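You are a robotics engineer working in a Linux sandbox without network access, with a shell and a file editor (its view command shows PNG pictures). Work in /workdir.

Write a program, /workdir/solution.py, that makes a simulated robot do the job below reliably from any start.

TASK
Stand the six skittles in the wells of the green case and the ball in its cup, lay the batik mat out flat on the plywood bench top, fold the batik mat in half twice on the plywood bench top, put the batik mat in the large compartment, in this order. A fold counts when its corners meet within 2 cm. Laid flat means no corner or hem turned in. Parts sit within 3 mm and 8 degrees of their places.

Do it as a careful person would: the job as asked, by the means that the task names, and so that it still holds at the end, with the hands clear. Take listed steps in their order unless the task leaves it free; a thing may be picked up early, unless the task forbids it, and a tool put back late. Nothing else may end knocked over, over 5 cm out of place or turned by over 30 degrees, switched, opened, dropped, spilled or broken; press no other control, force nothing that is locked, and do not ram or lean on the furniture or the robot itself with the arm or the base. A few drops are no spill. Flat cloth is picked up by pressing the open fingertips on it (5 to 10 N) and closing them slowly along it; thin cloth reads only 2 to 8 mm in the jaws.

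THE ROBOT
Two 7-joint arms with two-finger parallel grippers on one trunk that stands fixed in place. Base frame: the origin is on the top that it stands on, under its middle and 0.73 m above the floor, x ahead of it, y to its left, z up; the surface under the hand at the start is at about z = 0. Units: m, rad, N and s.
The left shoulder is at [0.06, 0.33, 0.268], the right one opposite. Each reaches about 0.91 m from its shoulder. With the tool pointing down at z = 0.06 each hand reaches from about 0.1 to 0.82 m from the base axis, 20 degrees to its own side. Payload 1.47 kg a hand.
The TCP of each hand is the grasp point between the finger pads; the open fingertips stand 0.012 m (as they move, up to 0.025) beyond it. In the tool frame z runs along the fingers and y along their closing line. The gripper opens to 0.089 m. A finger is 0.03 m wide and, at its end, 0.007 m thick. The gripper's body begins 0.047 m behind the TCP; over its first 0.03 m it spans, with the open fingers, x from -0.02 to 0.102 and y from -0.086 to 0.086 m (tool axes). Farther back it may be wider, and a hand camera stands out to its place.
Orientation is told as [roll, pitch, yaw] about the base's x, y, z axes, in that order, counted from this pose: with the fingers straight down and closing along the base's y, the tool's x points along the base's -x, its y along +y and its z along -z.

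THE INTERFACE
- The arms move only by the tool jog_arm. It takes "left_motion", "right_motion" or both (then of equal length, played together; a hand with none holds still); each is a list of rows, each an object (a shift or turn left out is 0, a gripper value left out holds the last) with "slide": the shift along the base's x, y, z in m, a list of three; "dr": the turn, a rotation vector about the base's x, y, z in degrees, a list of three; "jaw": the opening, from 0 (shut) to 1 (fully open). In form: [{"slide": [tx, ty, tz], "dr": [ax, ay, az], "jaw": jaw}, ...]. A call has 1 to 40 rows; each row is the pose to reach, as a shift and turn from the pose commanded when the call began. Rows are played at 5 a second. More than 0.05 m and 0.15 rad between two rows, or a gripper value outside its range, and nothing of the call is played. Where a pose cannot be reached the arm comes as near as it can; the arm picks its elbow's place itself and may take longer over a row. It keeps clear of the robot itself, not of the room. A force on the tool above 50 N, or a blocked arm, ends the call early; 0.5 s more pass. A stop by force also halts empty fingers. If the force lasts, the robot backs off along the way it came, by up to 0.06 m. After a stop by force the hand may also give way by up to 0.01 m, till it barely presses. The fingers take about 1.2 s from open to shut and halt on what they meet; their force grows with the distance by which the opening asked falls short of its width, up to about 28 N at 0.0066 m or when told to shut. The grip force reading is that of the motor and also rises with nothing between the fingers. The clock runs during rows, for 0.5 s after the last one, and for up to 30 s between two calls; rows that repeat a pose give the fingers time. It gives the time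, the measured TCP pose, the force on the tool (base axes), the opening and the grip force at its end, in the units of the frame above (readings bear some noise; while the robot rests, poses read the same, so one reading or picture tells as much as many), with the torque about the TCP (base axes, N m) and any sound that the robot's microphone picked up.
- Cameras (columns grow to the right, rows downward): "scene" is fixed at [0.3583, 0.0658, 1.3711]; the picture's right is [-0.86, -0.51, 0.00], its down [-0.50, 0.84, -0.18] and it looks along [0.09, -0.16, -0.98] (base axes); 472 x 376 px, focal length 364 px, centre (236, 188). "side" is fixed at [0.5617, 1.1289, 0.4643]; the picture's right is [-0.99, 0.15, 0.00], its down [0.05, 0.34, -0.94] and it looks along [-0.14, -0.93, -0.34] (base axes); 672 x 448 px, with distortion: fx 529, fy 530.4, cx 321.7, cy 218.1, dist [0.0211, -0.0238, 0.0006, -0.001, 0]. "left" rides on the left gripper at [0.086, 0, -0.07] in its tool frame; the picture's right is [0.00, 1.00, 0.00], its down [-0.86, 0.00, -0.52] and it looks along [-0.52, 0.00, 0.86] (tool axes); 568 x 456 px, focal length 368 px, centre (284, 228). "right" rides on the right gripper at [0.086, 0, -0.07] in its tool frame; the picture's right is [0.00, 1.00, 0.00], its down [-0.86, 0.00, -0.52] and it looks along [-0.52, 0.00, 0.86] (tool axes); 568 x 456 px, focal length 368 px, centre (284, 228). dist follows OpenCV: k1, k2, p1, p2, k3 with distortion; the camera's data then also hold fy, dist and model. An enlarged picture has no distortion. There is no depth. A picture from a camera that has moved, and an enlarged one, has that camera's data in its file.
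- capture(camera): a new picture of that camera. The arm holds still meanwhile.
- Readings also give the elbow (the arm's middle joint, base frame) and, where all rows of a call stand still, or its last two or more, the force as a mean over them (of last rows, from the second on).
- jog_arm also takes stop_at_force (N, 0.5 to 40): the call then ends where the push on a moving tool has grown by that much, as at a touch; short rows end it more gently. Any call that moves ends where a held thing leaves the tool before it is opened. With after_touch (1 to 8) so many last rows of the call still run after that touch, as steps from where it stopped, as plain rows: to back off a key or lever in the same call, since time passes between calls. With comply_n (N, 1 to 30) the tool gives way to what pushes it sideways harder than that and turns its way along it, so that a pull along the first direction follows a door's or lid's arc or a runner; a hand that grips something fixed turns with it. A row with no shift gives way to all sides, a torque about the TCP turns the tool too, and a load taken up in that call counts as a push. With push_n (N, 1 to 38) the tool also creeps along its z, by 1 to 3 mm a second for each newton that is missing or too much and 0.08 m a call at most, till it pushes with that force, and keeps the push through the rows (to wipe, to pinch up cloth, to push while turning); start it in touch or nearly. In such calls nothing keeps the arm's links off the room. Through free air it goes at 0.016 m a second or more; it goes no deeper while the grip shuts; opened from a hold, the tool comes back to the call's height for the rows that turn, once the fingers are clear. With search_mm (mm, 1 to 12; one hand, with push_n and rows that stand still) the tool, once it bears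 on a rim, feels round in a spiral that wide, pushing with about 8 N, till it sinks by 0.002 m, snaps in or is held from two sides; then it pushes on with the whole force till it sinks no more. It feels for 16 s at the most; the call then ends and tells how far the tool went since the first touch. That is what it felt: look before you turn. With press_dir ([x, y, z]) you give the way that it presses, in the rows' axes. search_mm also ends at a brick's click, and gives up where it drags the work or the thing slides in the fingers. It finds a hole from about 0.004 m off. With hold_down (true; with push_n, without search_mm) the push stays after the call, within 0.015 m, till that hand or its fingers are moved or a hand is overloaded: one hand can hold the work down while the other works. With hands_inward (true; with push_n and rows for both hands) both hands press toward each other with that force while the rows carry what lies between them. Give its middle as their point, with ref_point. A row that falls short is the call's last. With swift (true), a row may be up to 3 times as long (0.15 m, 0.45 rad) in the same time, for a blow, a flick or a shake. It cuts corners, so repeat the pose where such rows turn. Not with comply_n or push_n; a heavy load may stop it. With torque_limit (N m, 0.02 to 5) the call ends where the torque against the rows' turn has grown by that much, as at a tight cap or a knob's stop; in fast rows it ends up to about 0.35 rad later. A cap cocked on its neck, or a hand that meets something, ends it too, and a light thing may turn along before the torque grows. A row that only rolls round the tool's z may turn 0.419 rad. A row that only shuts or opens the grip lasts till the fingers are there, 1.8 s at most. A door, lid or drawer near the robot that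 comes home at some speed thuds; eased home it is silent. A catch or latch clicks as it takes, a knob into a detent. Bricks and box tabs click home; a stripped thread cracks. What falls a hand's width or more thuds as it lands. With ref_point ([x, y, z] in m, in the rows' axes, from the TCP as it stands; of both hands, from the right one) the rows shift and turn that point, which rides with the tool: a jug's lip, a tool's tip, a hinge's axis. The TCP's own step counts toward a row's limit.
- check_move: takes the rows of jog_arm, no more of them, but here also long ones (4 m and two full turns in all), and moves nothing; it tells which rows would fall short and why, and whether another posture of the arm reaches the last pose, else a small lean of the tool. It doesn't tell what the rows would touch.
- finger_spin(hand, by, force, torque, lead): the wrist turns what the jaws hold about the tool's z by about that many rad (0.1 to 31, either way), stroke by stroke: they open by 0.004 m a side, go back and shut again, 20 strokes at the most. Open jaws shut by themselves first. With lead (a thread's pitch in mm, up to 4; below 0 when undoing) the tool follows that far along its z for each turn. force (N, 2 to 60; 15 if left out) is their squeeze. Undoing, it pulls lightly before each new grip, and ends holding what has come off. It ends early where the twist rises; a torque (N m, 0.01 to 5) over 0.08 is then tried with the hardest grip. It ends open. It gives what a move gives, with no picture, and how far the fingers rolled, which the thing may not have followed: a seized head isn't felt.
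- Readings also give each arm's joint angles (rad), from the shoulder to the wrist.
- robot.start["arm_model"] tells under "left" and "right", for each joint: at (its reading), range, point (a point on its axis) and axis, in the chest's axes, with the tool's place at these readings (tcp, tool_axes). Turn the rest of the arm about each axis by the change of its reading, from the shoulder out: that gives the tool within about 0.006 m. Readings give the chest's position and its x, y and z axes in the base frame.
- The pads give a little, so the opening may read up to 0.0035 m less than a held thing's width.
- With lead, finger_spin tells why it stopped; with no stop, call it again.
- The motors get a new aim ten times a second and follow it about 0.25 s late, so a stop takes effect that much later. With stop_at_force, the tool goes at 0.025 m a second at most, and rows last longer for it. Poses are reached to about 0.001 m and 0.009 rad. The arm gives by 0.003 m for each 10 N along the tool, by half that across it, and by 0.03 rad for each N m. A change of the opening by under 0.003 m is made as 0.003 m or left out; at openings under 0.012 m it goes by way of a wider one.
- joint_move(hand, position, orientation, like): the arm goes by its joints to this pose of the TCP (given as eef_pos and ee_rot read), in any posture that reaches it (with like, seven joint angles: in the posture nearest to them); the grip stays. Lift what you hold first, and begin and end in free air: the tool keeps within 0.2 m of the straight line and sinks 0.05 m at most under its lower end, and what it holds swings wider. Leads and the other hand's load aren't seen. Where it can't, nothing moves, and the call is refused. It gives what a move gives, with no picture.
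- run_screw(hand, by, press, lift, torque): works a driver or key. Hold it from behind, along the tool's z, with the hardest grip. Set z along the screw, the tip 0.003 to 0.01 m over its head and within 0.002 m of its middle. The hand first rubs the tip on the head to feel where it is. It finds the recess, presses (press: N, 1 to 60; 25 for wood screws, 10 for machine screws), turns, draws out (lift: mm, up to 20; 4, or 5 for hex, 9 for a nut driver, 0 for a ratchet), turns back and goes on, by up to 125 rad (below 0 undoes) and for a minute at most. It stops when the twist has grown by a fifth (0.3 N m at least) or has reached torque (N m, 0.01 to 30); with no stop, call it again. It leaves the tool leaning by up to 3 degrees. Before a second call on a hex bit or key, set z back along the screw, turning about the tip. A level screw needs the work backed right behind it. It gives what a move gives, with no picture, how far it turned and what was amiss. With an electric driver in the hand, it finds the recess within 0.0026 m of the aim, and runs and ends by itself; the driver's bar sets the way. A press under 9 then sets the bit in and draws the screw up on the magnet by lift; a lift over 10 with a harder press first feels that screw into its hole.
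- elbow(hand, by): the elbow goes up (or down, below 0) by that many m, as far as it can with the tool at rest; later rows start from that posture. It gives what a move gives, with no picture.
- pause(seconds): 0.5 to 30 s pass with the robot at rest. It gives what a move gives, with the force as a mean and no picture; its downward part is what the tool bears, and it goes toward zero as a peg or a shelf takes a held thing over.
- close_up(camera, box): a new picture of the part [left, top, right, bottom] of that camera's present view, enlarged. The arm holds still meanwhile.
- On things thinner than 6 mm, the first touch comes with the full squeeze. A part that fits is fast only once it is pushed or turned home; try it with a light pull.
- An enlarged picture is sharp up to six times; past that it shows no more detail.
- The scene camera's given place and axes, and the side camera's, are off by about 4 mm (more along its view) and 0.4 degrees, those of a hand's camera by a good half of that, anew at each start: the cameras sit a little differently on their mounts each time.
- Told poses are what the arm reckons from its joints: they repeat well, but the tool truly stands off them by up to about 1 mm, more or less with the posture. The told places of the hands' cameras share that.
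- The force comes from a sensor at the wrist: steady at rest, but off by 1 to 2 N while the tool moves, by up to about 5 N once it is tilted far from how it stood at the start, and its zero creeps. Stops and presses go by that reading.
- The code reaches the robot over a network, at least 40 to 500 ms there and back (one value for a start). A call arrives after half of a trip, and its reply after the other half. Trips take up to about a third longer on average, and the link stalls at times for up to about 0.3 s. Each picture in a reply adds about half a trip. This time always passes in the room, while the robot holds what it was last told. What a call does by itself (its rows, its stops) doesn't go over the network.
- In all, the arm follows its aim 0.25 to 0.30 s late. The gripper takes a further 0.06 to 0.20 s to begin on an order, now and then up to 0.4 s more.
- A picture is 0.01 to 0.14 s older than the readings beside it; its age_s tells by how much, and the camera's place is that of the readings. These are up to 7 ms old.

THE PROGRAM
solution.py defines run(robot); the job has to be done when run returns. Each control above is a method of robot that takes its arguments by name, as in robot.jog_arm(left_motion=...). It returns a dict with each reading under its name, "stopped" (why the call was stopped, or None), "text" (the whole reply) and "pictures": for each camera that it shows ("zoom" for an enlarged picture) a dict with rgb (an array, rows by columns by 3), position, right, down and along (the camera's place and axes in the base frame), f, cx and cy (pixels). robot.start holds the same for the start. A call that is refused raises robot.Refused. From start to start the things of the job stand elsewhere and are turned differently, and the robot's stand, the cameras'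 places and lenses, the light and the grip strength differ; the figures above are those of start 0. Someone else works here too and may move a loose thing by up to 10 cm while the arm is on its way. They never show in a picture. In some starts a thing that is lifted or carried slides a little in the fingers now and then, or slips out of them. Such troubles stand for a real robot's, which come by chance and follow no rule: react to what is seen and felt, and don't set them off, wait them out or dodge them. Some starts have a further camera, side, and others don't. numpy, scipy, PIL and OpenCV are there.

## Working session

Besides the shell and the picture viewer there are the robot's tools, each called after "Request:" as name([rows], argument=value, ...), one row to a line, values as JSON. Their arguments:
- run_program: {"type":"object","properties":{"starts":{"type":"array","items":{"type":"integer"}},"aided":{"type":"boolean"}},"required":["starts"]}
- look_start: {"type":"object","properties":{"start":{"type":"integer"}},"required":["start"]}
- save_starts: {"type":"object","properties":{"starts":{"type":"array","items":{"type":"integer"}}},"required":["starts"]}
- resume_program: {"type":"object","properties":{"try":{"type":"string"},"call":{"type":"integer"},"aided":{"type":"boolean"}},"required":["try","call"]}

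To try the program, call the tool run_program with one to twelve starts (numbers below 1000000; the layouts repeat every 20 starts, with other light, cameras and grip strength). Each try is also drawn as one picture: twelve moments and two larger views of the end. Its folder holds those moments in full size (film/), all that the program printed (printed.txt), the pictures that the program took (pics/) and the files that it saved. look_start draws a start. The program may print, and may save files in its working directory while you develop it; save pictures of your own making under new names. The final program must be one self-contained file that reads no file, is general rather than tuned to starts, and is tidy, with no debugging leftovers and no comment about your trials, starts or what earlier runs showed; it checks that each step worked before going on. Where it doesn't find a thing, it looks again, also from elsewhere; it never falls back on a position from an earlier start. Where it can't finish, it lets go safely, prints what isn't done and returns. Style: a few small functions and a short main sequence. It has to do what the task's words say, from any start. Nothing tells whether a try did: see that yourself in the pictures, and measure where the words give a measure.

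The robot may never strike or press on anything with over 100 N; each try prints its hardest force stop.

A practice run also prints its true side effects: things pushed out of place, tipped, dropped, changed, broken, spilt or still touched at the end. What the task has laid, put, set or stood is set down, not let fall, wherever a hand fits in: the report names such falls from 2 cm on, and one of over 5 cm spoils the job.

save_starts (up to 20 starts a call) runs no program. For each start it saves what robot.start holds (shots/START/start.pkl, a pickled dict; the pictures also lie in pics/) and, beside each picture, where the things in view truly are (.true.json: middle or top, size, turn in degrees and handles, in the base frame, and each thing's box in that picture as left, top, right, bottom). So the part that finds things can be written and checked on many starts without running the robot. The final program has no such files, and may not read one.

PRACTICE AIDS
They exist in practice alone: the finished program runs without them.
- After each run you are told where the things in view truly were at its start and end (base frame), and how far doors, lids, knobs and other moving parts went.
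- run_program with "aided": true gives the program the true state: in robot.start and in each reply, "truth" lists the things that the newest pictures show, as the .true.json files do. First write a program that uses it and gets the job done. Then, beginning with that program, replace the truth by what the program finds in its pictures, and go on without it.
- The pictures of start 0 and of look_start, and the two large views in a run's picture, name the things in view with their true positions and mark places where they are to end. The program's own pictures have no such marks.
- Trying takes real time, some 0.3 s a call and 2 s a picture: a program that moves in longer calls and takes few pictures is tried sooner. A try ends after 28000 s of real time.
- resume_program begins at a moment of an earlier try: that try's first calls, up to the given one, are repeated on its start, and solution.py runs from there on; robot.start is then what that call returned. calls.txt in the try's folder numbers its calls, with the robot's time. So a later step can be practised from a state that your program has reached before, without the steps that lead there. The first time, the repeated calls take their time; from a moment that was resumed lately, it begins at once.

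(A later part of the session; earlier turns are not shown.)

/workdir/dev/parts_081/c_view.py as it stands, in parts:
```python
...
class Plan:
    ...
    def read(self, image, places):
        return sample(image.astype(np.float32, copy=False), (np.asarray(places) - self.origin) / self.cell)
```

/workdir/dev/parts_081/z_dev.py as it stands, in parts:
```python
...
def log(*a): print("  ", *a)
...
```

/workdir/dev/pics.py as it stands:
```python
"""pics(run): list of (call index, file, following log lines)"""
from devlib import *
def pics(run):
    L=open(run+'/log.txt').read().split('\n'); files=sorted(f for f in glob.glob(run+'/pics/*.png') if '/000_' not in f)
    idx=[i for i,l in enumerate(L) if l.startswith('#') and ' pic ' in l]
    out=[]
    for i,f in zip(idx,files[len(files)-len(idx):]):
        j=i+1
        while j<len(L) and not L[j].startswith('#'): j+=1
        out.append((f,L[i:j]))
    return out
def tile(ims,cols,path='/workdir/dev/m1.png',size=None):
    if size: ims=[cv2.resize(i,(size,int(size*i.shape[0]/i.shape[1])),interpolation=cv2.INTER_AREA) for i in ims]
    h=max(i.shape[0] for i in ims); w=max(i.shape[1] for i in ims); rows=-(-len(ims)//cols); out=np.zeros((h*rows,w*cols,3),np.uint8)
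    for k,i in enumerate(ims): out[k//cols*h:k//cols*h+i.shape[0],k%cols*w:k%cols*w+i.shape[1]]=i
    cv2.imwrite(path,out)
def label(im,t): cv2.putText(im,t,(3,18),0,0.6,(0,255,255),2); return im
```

View /workdir/dev/m1.png

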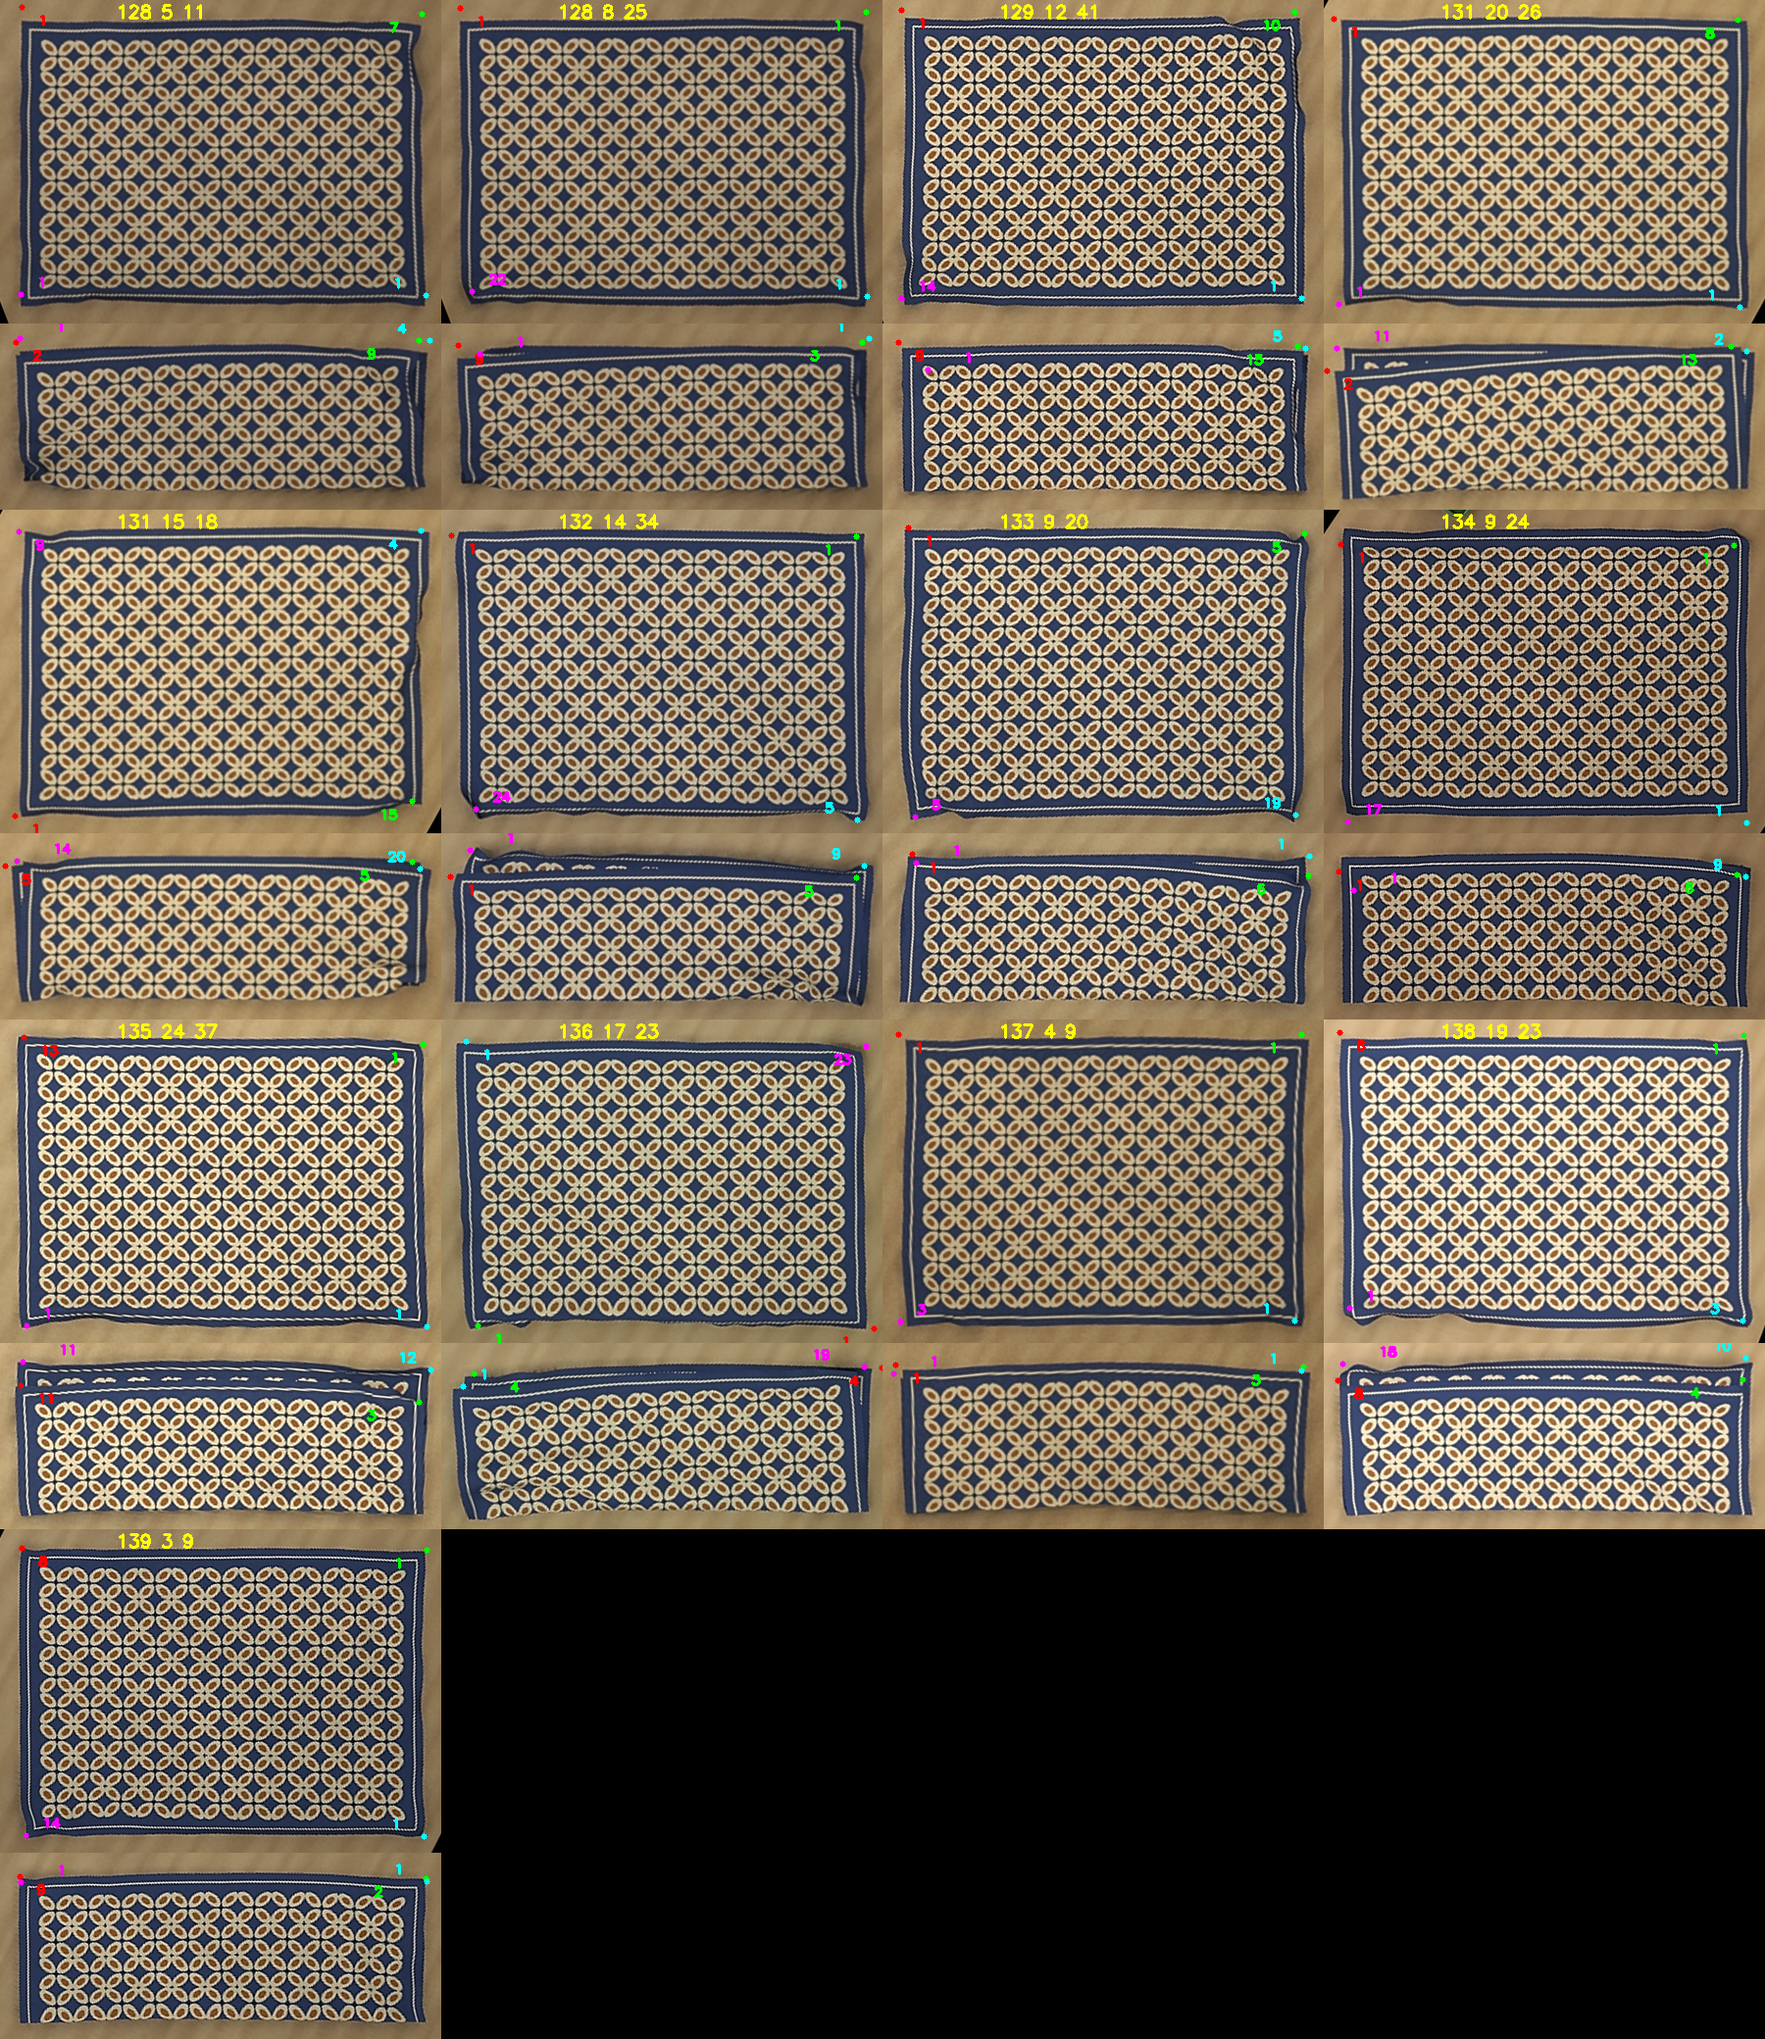

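```bash
cd /workdir; python3 - <<'E'
import glob,re,numpy as np
np.set_printoptions(suppress=True,linewidth=200)
for run in sorted(glob.glob('runs/08[01]_*')):
    L=open(run+'/log.txt').read().split('\n')
    st=[i for i,l in enumerate(L) if l.startswith(('   step','   spread'))]
    for a,b in zip(st,st[1:]):
        if not L[b].startswith('   step1') or L[a].startswith('   step1'): continue
        C=np.array(eval(re.search(r'\[\[.*?\]\]',[l for l in L[:a] if 'MAT' in l][-1])[0]))
        D=np.array(eval(re.search(r'\[\[.*?\]\]',[l for l in L[:b] if 'MAT' in l][-1])[0]))
        far=np.argsort(-(C[:,:2]@[0.9,0.42]))[:2]; near=[i for i in range(4) if i not in far]
        far=sorted(far,key=lambda i:-C[i,1]); near=sorted(near,key=lambda i:-C[i,1])
        ah=C[far[0],:2]-C[far[1],:2]; ah=np.array([ah[1],-ah[0]])/np.linalg.norm(ah)
        sq=[l for l in L[a:b] if 'jog_a' in l and l.count(' o')>=2]
        pin=[l for l in sq if float(re.findall(r'\[\s*\S+\s+\S+\s+(\S+?)\s*\] r',l)[0])<0.035]
        P=np.array([[float(x) for x in m.split()] for m in re.findall(r'[LR] \[(.*?)\]',pin[-2] if len(pin)>1 and False else [l for l in pin if float(re.findall(r' o(\S+)',l)[0])<20][0])])
        off=[round(1000*((P[k,:2]-(C[far[k],:2]+C[near[k],:2])/2)@ah)) for k in (0,1)]
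        ah2=D[far[0],:2]-D[far[1],:2]; ah2=np.array([ah2[1],-ah2[0]])/np.linalg.norm(ah2)
        slip=[round(1000*((D[near[k],:2]-D[far[k],:2])@ah2)) for k in (0,1)]
        k=[i for i,l in enumerate(sq) if float(re.findall(r' o(\S+)',l)[0])<20][0]
        print(run[5:],'pinch off',off,'top short',slip,'n',sum('take' in l for l in L[a:b]),'o',[re.findall(r' o(\S+)',l) for l in sq[k:k+3]],'z',P[:,2], 'F',re.findall(r'F\[.*?(\S+)\]',sq[k]))
E
```

```text
080_start0 pinch off [6, 1] top short [-3, -9] n 2 o [['2.4', '2.4'], ['2.4', '2.4'], ['2.4', '2.4']] z [0.026 0.026] F ['10.2', '8.0']
080_start10 pinch off [2, 6] top short [-6, -5] n 2 o [['2.5', '2.5'], ['2.5', '2.5'], ['2.5', '2.5']] z [0.026 0.026] F ['6.5', '7.4']
080_start7 pinch off [2, 3] top short [-2, -6] n 2 o [['2.2', '2.2'], ['2.2', '2.2'], ['2.2', '2.2']] z [0.026 0.026] F ['7.6', '7.7']
080_start9 pinch off [-5, 2] top short [-19, 1] n 2 o [['2.4', '2.4'], ['2.4', '2.4'], ['2.4', '2.4']] z [0.026 0.026] F ['7.5', '6.2']
081_start128 pinch off [7, 9] top short [4, 0] n 2 o [['4.9', '4.3'], ['2.0', '2.3'], ['2.0', '2.3']] z [0.027 0.026] F ['7.2', '7.2']
081_start128 pinch off [7, 9] top short [-9, 4] n 2 o [['2.9', '2.9'], ['2.3', '2.9'], ['2.3', '2.9']] z [0.027 0.026] F ['11.4', '6.9']
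081_start129 pinch off [4, 6] top short [-28, -2] n 2 o [['5.5', '2.3'], ['2.3', '2.3'], ['2.3', '2.3']] z [0.027 0.026] F ['7.0', '7.0']
081_start131 pinch off [7, 8] top short [22, -7] n 2 o [['2.9', '2.5'], ['2.9', '2.5'], ['2.9', '2.5']] z [0.026 0.026] F ['6.7', '5.7']
081_start131 pinch off [7, 1] top short [-5, 7] n 2 o [['2.5', '2.5'], ['2.1', '2.1'], ['2.1', '2.1']] z [0.026 0.028] F ['6.1', '7.1']
081_start132 pinch off [5, 10] top short [28, 11] n 2 o [['2.3', '2.3'], ['2.3', '2.3'], ['2.3', '2.3']] z [0.027 0.026] F ['5.7', '7.4']
081_start133 pinch off [5, 11] top short [-8, 20] n 2 o [['4.4', '4.4'], ['2.4', '2.4'], ['2.4', '2.4']] z [0.026 0.027] F ['5.9', '8.2']
081_start134 pinch off [-1, 3] top short [-18, -2] n 2 o [['2.3', '3.6'], ['2.3', '2.7'], ['2.3', '2.7']] z [0.028 0.026] F ['7.8', '6.8']
081_start135 pinch off [11, 13] top short [25, 34] n 2 o [['6.0', '2.4'], ['2.4', '2.4'], ['2.4', '2.4']] z [0.026 0.027] F ['6.3', '6.9']
081_start136 pinch off [6, 8] top short [13, -2] n 2 o [['4.0', '5.7'], ['2.3', '2.3'], ['2.3', '2.3']] z [0.026 0.026] F ['6.8', '6.9']
081_start137 pinch off [4, 6] top short [-9, -4] n 2 o [['2.4', '3.6'], ['2.4', '2.8'], ['2.4', '2.8']] z [0.026 0.026] F ['8.0', '7.0']
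081_start138 pinch off [3, 10] top short [16, 22] n 2 o [['4.3', '3.2'], ['2.2', '2.9'], ['2.2', '2.9']] z [0.027 0.026] F ['6.7', '7.8']
081_start139 pinch off [2, 5] top short [-6, -4] n 2 o [['2.9', '2.9'], ['2.9', '2.9'], ['2.9', '2.9']] z [0.026 0.026] F ['8.8', '5.7']
```

```bash
cd /workdir; awk '/step0/{buf=""} {buf=buf"\n"$0} /step1/{print buf; exit}' runs/081_start135/log.txt | cut -c1-250; ls runs/081_start135/pics | wc -l
```

```text
   step0 sides [290 411] area 1.003 flaws [2 2 8 0] 8 true [[148, 205, 13], [141, -201, 1], [-147, -206, 1], [-145, 202, 1]] gaps [288 294 407 409 495 506]
   call 324
   MAT  [[0.444, 0.165, 0.013], [0.612, -0.205, 0.001], [0.354, -0.333, 0.001], [0.18, 0.037, 0.001]] open 0.98 top 0.013 {}
#325 t583.9 jog_a L [0.381 0.48  0.48 ] r[  0  63 180] F[-1.3, 0.6, -0.8] o39.6 c0.04 s0.0 R [ 0.5  -0.35  0.64] r[   0   63 -180] F[0.0, 0.0, 0.1] o39.6 c0.05 s0.6
#326 t586.5 joint L [0.324 0.081 0.19 ] r[  0   0 115] F[-0.1, 0.1, 0.2] o39.6 c0.24 s0.0
#327 t589.0 joint R [ 0.479 -0.246  0.19 ] r[  0   0 115] F[0.3, 0.0, 0.8] o39.2 c0.10 s0.6
#328 t589.8 jog_a L [0.324 0.083 0.17 ] r[  0   0 115] F[0.2, 0.4, 0.0] o39.6 c0.24 s0.0 R [ 0.48  -0.246  0.17 ] r[  0   0 116] F[-0.2, 0.2, 0.6] o39.6 c0.10 s0.6
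#329 pic {'camera': 'left'}
   take left [0.31  0.102] -> [0.317 0.105] -65 0.0 False
#330 pic {'camera': 'right'}
   take right [ 0.486 -0.269] -> [ 0.49  -0.267] 115 0.0 False
#331 t591.7 jog_a L [0.33  0.085 0.058] r[  0   0 116] F[0.0, 0.3, 0.3] o39.6 c0.22 s0.0 R [ 0.482 -0.244  0.058] r[  0   0 115] F[-0.2, -0.2, 0.4] o39.2 c0.13 s0.6
#332 t593.5 jog_a L [0.33  0.085 0.03 ] r[  0   0 115] F[-0.2, 0.3, 0.2] o39.6 c0.21 s-0.0 R [ 0.483 -0.243  0.03 ] r[  0   0 115] F[-0.1, -0.1, 0.8] o39.2 c0.14 s0.6
#333 t595.2 jog_a L [0.331 0.084 0.025] r[  0   0 115] F[-1.7, 0.7, 7.7] o39.6 c0.21 s-0.0 R [ 0.483 -0.243  0.026] r[  0   0 115] F[-1.8, 0.5, 8.1] o39.6 c0.14 s0.6
#334 t609.0 jog_a L [0.332 0.083 0.026] r[  0   1 115] F[1.0, 0.0, 6.3] o6.0 c0.21 s-0.0 R [ 0.485 -0.243  0.027] r[  0   0 115] F[0.7, 0.5, 6.9] o2.4 c0.14 s0.6
#335 t610.4 jog_a L [0.33  0.085 0.044] r[  0   0 115] F[-0.2, 0.1, 0.0] o2.4 c0.21 s0.0 R [ 0.483 -0.244  0.043] r[  0   0 115] F[-0.3, 0.1, 0.5] o2.4 c0.14 s0.6
#336 t613.3 jog_a L [0.33  0.085 0.174] r[  0   0 115] F[0.0, 0.0, -0.1] o2.4 c0.24 s-0.0 R [ 0.483 -0.244  0.175] r[  0   0 116] F[0.0, 0.1, 0.4] o2.4 c0.11 s0.6
#337 t615.6 jog_a L [0.448 0.137 0.177] r[  0   0 115] F[0.3, 0.0, -0.4] o2.4 c0.23 s0.0 R [ 0.601 -0.189  0.177] r[  0   0 115] F[-0.3, 0.0, 0.5] o2.4 c0.18 s0.7
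#338 t619.0 jog_a L [0.298 0.066 0.036] r[  0   0 115] F[0.0, 0.3, 0.6] o2.4 c0.21 s0.0 R [ 0.45  -0.26   0.036] r[  0   0 115] F[-0.3, -0.4, 1.9] o2.4 c0.13 s0.6
#339 t621.1 jog_a L [0.298 0.066 0.036] r[  0   0 115] F[0.0, 0.4, 0.1] o40.5 c0.21 s0.0 R [ 0.45  -0.26   0.036] r[  0   0 115] F[0.2, -0.1, 0.8] o40.5 c0.13 s0.6
#340 t622.6 jog_a L [0.297 0.066 0.19 ] r[  0   0 115] F[0.1, 0.0, 0.2] o40.5 c0.25 s-0.0 R [ 0.45 -0.26  0.19] r[  0   0 115] F[-0.1, -0.3, 0.4] o40.5 c0.08 s0.6
#341 t625.1 joint L [0.38 0.48 0.48] r[   1   63 -180] F[-0.9, 0.6, -0.8] o40.5 c0.04 s0.1
#342 t627.5 joint R [ 0.5  -0.35  0.64] r[  0  63 180] F[0.1, -0.1, -0.1] o40.5 c0.05 s0.6
#343 pic {'camera': 'scene'}
#344 pic {'camera': 'scene', 'box': [130, 135, 330, 295]}
    area 0.0616 whole True [([0.414, 0.145], -116, np.float32(0.86), True), ([0.584, -0.233], 162, np.float32(0.45), True), ([0.449, -0.289], 69, np.float32(0.14), True), ([0.276, 0.079], -18, np.float32(0.14), True)]
   MAT  [[0.393, 0.139, 0.011], [0.549, -0.236, 0.003], [0.585, -0.233, 0.012], [0.416, 0.148, 0.011]] open 0.52 top 0.017 {}
   top 0 [ 0. 25.]
   top 0 [ 4. 19.]
   MAT step1 [[0.393, 0.139, 0.011], [0.549, -0.236, 0.003], [0.585, -0.233, 0.012], [0.416, 0.148, 0.011]] open 0.52 top 0.017 {}
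218
```

```bash
cd /workdir; cat > dev/t48.py <<'E'
import glob,re,numpy as np,cv2,sys
R=[]
for run in sorted(glob.glob('runs/0[4-9][0-9]_*')):
  try:
    L=open(run+'/log.txt').read().split('\n')
    st=[i for i,l in enumerate(L) if l.startswith(('   step','   spread'))]
    for a,b in zip(st,st[1:]):
        if not L[b].startswith('   step1') or L[a].startswith('   step1'): continue
        C=np.array(eval(re.search(r'\[\[.*?\]\]',[l for l in L[:a] if 'MAT' in l][-1])[0]))
        D=np.array(eval(re.search(r'\[\[.*?\]\]',[l for l in L[:b] if 'MAT' in l][-1])[0]))
        far=np.argsort(-(C[:,:2]@[0.9,0.42]))[:2]; near=[i for i in range(4) if i not in far]
        far=sorted(far,key=lambda i:-C[i,1]); near=sorted(near,key=lambda i:-C[i,1])
        ah=C[far[0],:2]-C[far[1],:2]; ah=np.array([ah[1],-ah[0]])/np.linalg.norm(ah)
        sq=[l for l in L[a:b] if 'jog_a' in l and l.count(' o')>=2]
        pin=[l for l in sq if float(re.findall(r'\[\s*\S+\s+\S+\s+(\S+?)\s*\] r',l)[0])<0.035]
        P=np.array([[float(x) for x in m.split()] for m in re.findall(r'[LR] \[(.*?)\]',pin[1])])
        ah2=D[far[0],:2]-D[far[1],:2]; ah2=np.array([ah2[1],-ah2[0]])/np.linalg.norm(ah2)
        for k in (0,1):
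            R.append((int(run[5:8]),1000*((P[k,:2]-(C[far[k],:2]+C[near[k],:2])/2)@ah),1000*((D[near[k],:2]-D[far[k],:2])@ah2),1000*np.linalg.norm(C[far[k],:2]-C[near[k],:2]),1000*C[near[k],2],1000*C[far[k],2],1000*np.linalg.norm(D[near[k]]-D[far[k]])))
  except Exception as e: pass
R=np.array(R); np.set_printoptions(suppress=True,linewidth=200)
ok=R[(R[:,3]>286)]
for lo in range(-8,14,2):
    s=ok[(ok[:,1]>=lo)&(ok[:,1]<lo+2)]; print(lo,np.sort(s[:,2]).round().astype(int))
good=R[abs(R[:,1]-2)<4]
print('near corner z vs gap'); 
for lo,hi in ((0,4),(4,8),(8,12),(12,16),(16,40)):
    print(lo,'near',np.sort(good[(good[:,4]>=lo)&(good[:,4]<hi)&(good[:,5]<8)][:,6]).round().astype(int),' far',np.sort(good[(good[:,5]>=lo)&(good[:,5]<hi)&(good[:,4]<8)][:,6]).round().astype(int) if lo else '')
E
python3 dev/t48.py
```

```text
-8 []
-6 []
-4 []
-2 []
0 [-12  -9  -9  -6  -6  -3  -2]
2 [-28 -25 -24 -21  -9  -8  -7  -6  -6  -6  -6  -6  -5  -5  -4  -4  -3]
4 [-25  -9  -8  -8  -7  -6  -6  -5  -5  -4  -4  -4  -4  -3  -3  -2  -2  -1  -1   1]
6 [-9 -9 -7 -5 -5 -5 -3 -2 -2 -2  0  4 13 22]
8 [ 0  4 11 26]
10 [20 22 25 34]
12 []
near corner z vs gap
0 near [ 4  4  4  4  4  5  5  6  6  6  7  7  7  7  9  9  9 10 10 10 10 10 10 11 12 15 15 17 20]  far 
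4 near [ 9 12 13 16 27]  far [ 5  7 10 10 10 12 12 15 15 17 20 27]
8 near [ 9 13 14 18 26 28]  far [10 10 10 12 14 15 16 18 19 23]
12 near [ 5 18 35 42]  far [16]
16 near [24 35]  far []
```

```bash
cd /workdir; tail -n 24 runs/081_start130/log.txt | cut -c1-290; grep -B3 -E "^   span 0\.(1|2[0-3])" runs/081_start1{29,32,36,38}/log.txt | grep jog_a | cut -c10-330 | head -24
```

```text
#175 pic {'camera': 'left'}
   take left [0.431 0.064] -> [0.433 0.064] -151 0.64 True
#176 pic {'camera': 'right'}
   take right [ 0.376 -0.125] -> [ 0.375 -0.127] 101 1.0 True
#177 t266.1 jog_a L [0.423 0.059 0.114] r[  0   0 120] F[0.2, 0.0, -0.2] o38.9 c0.22 s0.0 R [ 0.373 -0.116  0.114] r[   0    0 -170] F[0.0, -0.2, 0.3] o39.6 c0.10 s0.5
#178 t267.2 elbow R [ 0.373 -0.116  0.114] r[   0    0 -170] F[-0.2, -0.1, 0.1] o39.6 c0.04 s0.7
#179 t268.4 jog_a L [0.424 0.059 0.058] r[  0   0 119] F[0.2, -0.1, -0.5] o38.9 c0.23 s0.0 R [ 0.373 -0.117  0.058] r[   0    0 -169] F[-0.2, -0.1, 0.1] o39.6 c0.04 s0.7
#180 t270.2 jog_a L [0.424 0.059 0.031] r[  0   0 119] F[0.0, -0.1, 0.6] o38.9 c0.23 s0.0 R [ 0.374 -0.117  0.03 ] r[   0    0 -170] F[-0.3, 0.1, 0.4] o39.6 c0.04 s0.7
#181 t271.9 jog_a L [0.424 0.059 0.028] r[  0   0 119] F[-1.5, 1.0, 8.0] o39.1 c0.23 s0.0 R [ 0.375 -0.116  0.025] r[   0    0 -169] F[-1.9, 0.0, 7.1] o40.0 c0.04 s0.6
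#182 t281.5 jog_a L [0.426 0.058 0.03 ] r[ -1   0 119] F[0.9, -0.8, 6.1] o4.0 c0.23 s0.0 R [ 0.375 -0.116  0.027] r[   0    0 -170] F[-0.8, 0.0, 7.6] o3.2 c0.04 s0.6
#183 t282.3 jog_a L [0.423 0.06  0.043] r[  0   0 118] F[0.1, -0.1, -0.5] o3.6 c0.23 s0.0 R [ 0.374 -0.117  0.045] r[   0    0 -169] F[-0.1, 0.3, 0.1] o3.2 c0.05 s0.6
#184 t284.2 jog_a L [0.424 0.059 0.12 ] r[  0   0 118] F[0.0, 0.1, -0.4] o3.6 c0.22 s0.0 R [ 0.374 -0.116  0.12 ] r[   0    0 -169] F[0.0, 0.0, 0.0] o3.2 c0.04 s0.7
#185 t287.9 jog_a L [ 0.458 -0.08   0.424] r[-2  1 23] F[0.5, 17.6, -0.2] o3.6 c0.22 s0.1 R [ 0.307 -0.163  0.42 ] r[  -2    1 -158] F[-0.5, -17.7, -0.5] o3.2 c0.06 s1.0
Looking again, since a move ended early (it fell short).
#186 t289.8 jog_a L [ 0.474 -0.031  0.36 ] r[-2  3 67] F[-2.7, 26.2, 1.8] o3.6 c0.22 s0.0 R [ 0.424 -0.152  0.356] r[  -2    3 -115] F[2.6, -26.4, -1.9] o3.2 c0.09 s0.4
#187 t291.0 elbow R [ 0.423 -0.151  0.357] r[  -1    3 -115] F[3.6, -25.7, -2.1] o3.2 c0.09 s0.7
#188 t302.2 jog_a L [ 0.472 -0.03   0.097] r[-1  3 66] F[-5.8, 25.2, 7.5] o3.6 c0.23 s0.0 R [ 0.422 -0.152  0.095] r[  -1    2 -115] F[5.9, -25.3, -7.4] o3.2 c0.10 s0.5
#189 t304.3 jog_a L [ 0.474 -0.032  0.061] r[-2  3 66] F[-6.6, 25.6, 10.7] o3.6 c0.23 s0.0 R [ 0.423 -0.153  0.059] r[  -2    3 -115] F[6.6, -26.0, -10.5] o3.2 c0.11 s0.5
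#190 t306.4 jog_a L [ 0.474 -0.031  0.062] r[-2  3 66] F[-5.9, 25.2, 10.6] o39.1 c0.24 s0.0 R [ 0.423 -0.152  0.06 ] r[  -2    3 -115] F[6.2, -25.7, -10.4] o39.1 c0.11 s0.5
#191 t307.5 elbow R [ 0.423 -0.152  0.06 ] r[  -2    3 -115] F[6.5, -25.7, -10.3] o39.1 c0.06 s0.7
#192 t309.0 jog_a L [ 0.475 -0.032  0.19 ] r[-2  3 66] F[-6.7, 25.8, 8.8] o39.1 c0.22 s0.0 R [ 0.423 -0.152  0.189] r[  -2    3 -115] F[6.8, -25.7, -8.5] o39.1 c0.05 s0.7
#193 t310.3 jog_a L [0.492 0.022 0.191] r[-2 -3 63] F[-28.1, -27.0, 7.3] o39.1 c0.23 s0.0
#194 t311.4 joint L [0.492 0.035 0.2  ] r[-3 -6 66] F[0.2, 1.0, 0.5] o39.1 c0.22 s0.0 stopped (left hand): the force on the tool passed its limit at 64 N (the readings are from after the stop) (hand on the other arm); the commanded pose is now the measured one
Not done: the left hand was held up on its way.
start129/log.txt-#330 t550.3 jog_a R [ 0.488 -0.276  0.044] r[  0   0 176] F[-0.5, 0.2, 0.6] o2.1 c0.13 s0.6
start129/log.txt-#331 t554.4 jog_a L [0.33  0.092 0.05 ] r[   0    0 -155] F[0.0, -1.5, -0.2] o2.3 c0.22 s-0.0 R [ 0.402 -0.06   0.05 ] r[   0    0 -155] F[-1.1, 0.8, 0.5] o2.1 c0.07 s0.5
start129/log.txt-#332 t556.0 jog_a R [ 0.407 -0.072  0.051] r[   0    0 -155] F[-1.7, 2.2, 0.5] o2.1 c0.08 s0.5 stopped in row 1 (right hand): the force on the tool changed by as much as was asked; the commanded pose now lies on the row's line, as far along as the tool got
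start129/log.txt-#351 t594.3 jog_a L [0.326 0.108 0.044] r[ -1  -1 175] F[0.6, -1.3, -0.4] o2.3 c0.22 s-0.0 R [ 0.45  -0.037  0.044] r[   0    0 -115] F[-1.6, 0.6, -0.3] o2.1 c0.07 s0.7
start129/log.txt-#352 t596.1 jog_a L [0.331 0.091 0.05 ] r[   0    0 -155] F[0.6, -3.1, -0.1] o2.3 c0.22 s-0.0 R [ 0.41  -0.079  0.05 ] r[   0    0 -155] F[-2.1, 2.7, 0.3] o2.3 c0.04 s0.7
start129/log.txt-#353 t597.6 jog_a R [ 0.412 -0.085  0.05 ] r[  -1    0 -155] F[-2.2, 3.5, 0.6] o2.3 c0.04 s0.7 stopped in row 1 (right hand): the force on the tool changed by as much as was asked; the commanded pose now lies on the row's line, as far along as the tool got
start132/log.txt-#221 t351.4 jog_a L [0.347 0.104 0.044] r[   0    0 -136] F[-0.2, -0.7, 0.6] o2.3 c0.22 s0.0 R [ 0.414 -0.074  0.044] r[   0    0 -100] F[-1.1, -0.1, 0.0] o3.2 c0.07 s0.6
start132/log.txt-#222 t353.8 jog_a L [0.342 0.1   0.052] r[   0    0 -155] F[3.4, -5.3, -0.1] o2.3 c0.22 s0.0 R [ 0.418 -0.066  0.05 ] r[  -1    0 -154] F[-5.0, 3.9, 0.2] o3.2 c0.04 s0.8
start132/log.txt-#223 t355.1 jog_a R [ 0.419 -0.068  0.05 ] r[  -1    0 -154] F[-3.8, 2.9, 0.0] o3.2 c0.04 s0.8 stopped in row 1 (right hand): the force on the tool changed by as much as was asked; the commanded pose now lies on the row's line, as far along as the tool got
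start136/log.txt-#153 t271.0 jog_a L [0.363 0.235 0.043] r[   0    0 -173] F[0.1, 0.1, 0.0] o4.8 c0.23 s0.0 R [0.467 0.161 0.042] r[   0    0 -118] F[0.2, -0.8, 0.0] o2.7 c0.10 s0.7
start136/log.txt-#154 t273.4 jog_a L [0.33  0.092 0.05 ] r[   0    0 -155] F[0.1, 0.0, 0.0] o4.8 c0.22 s-0.0 R [ 0.384 -0.024  0.05 ] r[   0    0 -155] F[0.2, -0.6, -0.1] o2.7 c0.05 s0.6
start136/log.txt-#155 t277.1 jog_a R [ 0.409 -0.078  0.05 ] r[   0    0 -155] F[-0.8, 1.9, -0.3] o2.7 c0.07 s0.6 stopped in row 2 (right hand): the force on the tool changed by as much as was asked; the commanded pose now lies on the row's line, as far along as the tool got
start136/log.txt-#201 t375.8 jog_a L [0.486 0.038 0.12 ] r[  0   0 -85] F[0.1, -0.1, 0.4] o3.2 c0.23 s0.0 R [ 0.448 -0.127  0.12 ] r[   0    0 -144] F[0.3, -0.4, -0.4] o2.1 c0.10 s0.5
start136/log.txt-#202 t378.9 jog_a L [ 0.482 -0.043  0.422] r[   1   -1 -155] F[8.6, 6.7, 2.1] o3.2 c0.23 s0.1 R [ 0.339 -0.114  0.419] r[  -1    1 -156] F[-8.1, -7.0, -2.4] o2.1 c0.06 s1.0
start136/log.txt-#203 t381.8 jog_a L [ 0.515 -0.034  0.418] r[   2    2 -155] F[-1.8, -1.1, 0.0] o2.7 c0.24 s0.1 R [ 0.303 -0.128  0.421] r[   0   -1 -155] F[2.7, 0.5, -0.2] o2.1 c0.05 s1.1 stopped in row 2 (left hand): the force on the tool changed by as much as was asked; the commanded pose now lies on the row's line,
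start138/log.txt-#166 t272.1 jog_a L [0.33  0.092 0.05 ] r[   0    0 -155] F[-0.2, 0.6, 0.4] o2.9 c0.22 s-0.0 R [ 0.399 -0.059  0.05 ] r[   0    0 -155] F[-0.2, 0.4, 0.1] o2.5 c0.07 s0.6
start138/log.txt-#167 t275.6 jog_a R [ 0.427 -0.115  0.05 ] r[   0    0 -155] F[-0.6, 2.6, 0.0] o2.5 c0.09 s0.5 stopped in row 3 (right hand): the force on the tool changed by as much as was asked; the commanded pose now lies on the row's line, as far along as the tool got
start138/log.txt-#267 t458.6 jog_a L [0.337 0.04  0.12 ] r[ 1  0 80] F[0.5, -0.7, 0.2] o2.5 c0.21 s-0.0 R [ 0.36  -0.194  0.119] r[ 0  0 98] F[-0.2, 1.7, -0.2] o2.9 c0.04 s0.7
start138/log.txt-#268 t460.6 jog_a L [0.365 0.017 0.3  ] r[  0   0 115] F[0.2, 0.3, 0.3] o2.5 c0.22 s-0.0 R [ 0.455 -0.177  0.3  ] r[  0   0 115] F[0.2, 0.6, -0.2] o2.9 c0.10 s0.6
start138/log.txt-#269 t462.1 jog_a L [0.359 0.028 0.3  ] r[  0   0 115] F[0.0, 0.2, 0.3] o2.5 c0.22 s-0.0 R [ 0.46  -0.188  0.3  ] r[  0   0 115] F[0.0, 0.6, -0.2] o2.9 c0.10 s0.6 stopped in row 1 (right hand): the force on the tool changed by as much as was asked; the commanded pose now lies on the row's line, as far a
start138/log.txt-#441 t759.1 jog_a L [ 0.254 -0.05   0.12 ] r[  0   0 107] F[-0.2, 0.3, 0.3] o2.5 c0.20 s0.0 R [ 0.36  -0.258  0.121] r[  0   0 119] F[0.4, 0.6, 0.5] o2.5 c0.03 s0.7
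start138/log.txt-#442 t761.0 jog_a L [0.365 0.017 0.3  ] r[  0   0 115] F[-0.3, 0.8, 0.3] o2.5 c0.23 s0.0 R [ 0.455 -0.177  0.3  ] r[  0   0 115] F[0.4, 0.2, 0.2] o2.5 c0.07 s0.8
start138/log.txt-#443 t762.6 jog_a L [0.36  0.027 0.301] r[  0   0 115] F[0.8, -1.5, 0.4] o2.5 c0.23 s0.0 R [ 0.46  -0.188  0.299] r[  0   0 115] F[-0.6, 2.1, 0.2] o2.5 c0.08 s0.7 stopped in row 1 (left hand): the force on the tool changed by as much as was asked; the commanded pose now lies on the row's line, as far al
```

```bash
cd /workdir; ONLY=1 python3 dev/t43.py 081 16 138 131 135 132 129
```

```text
(no output)
```

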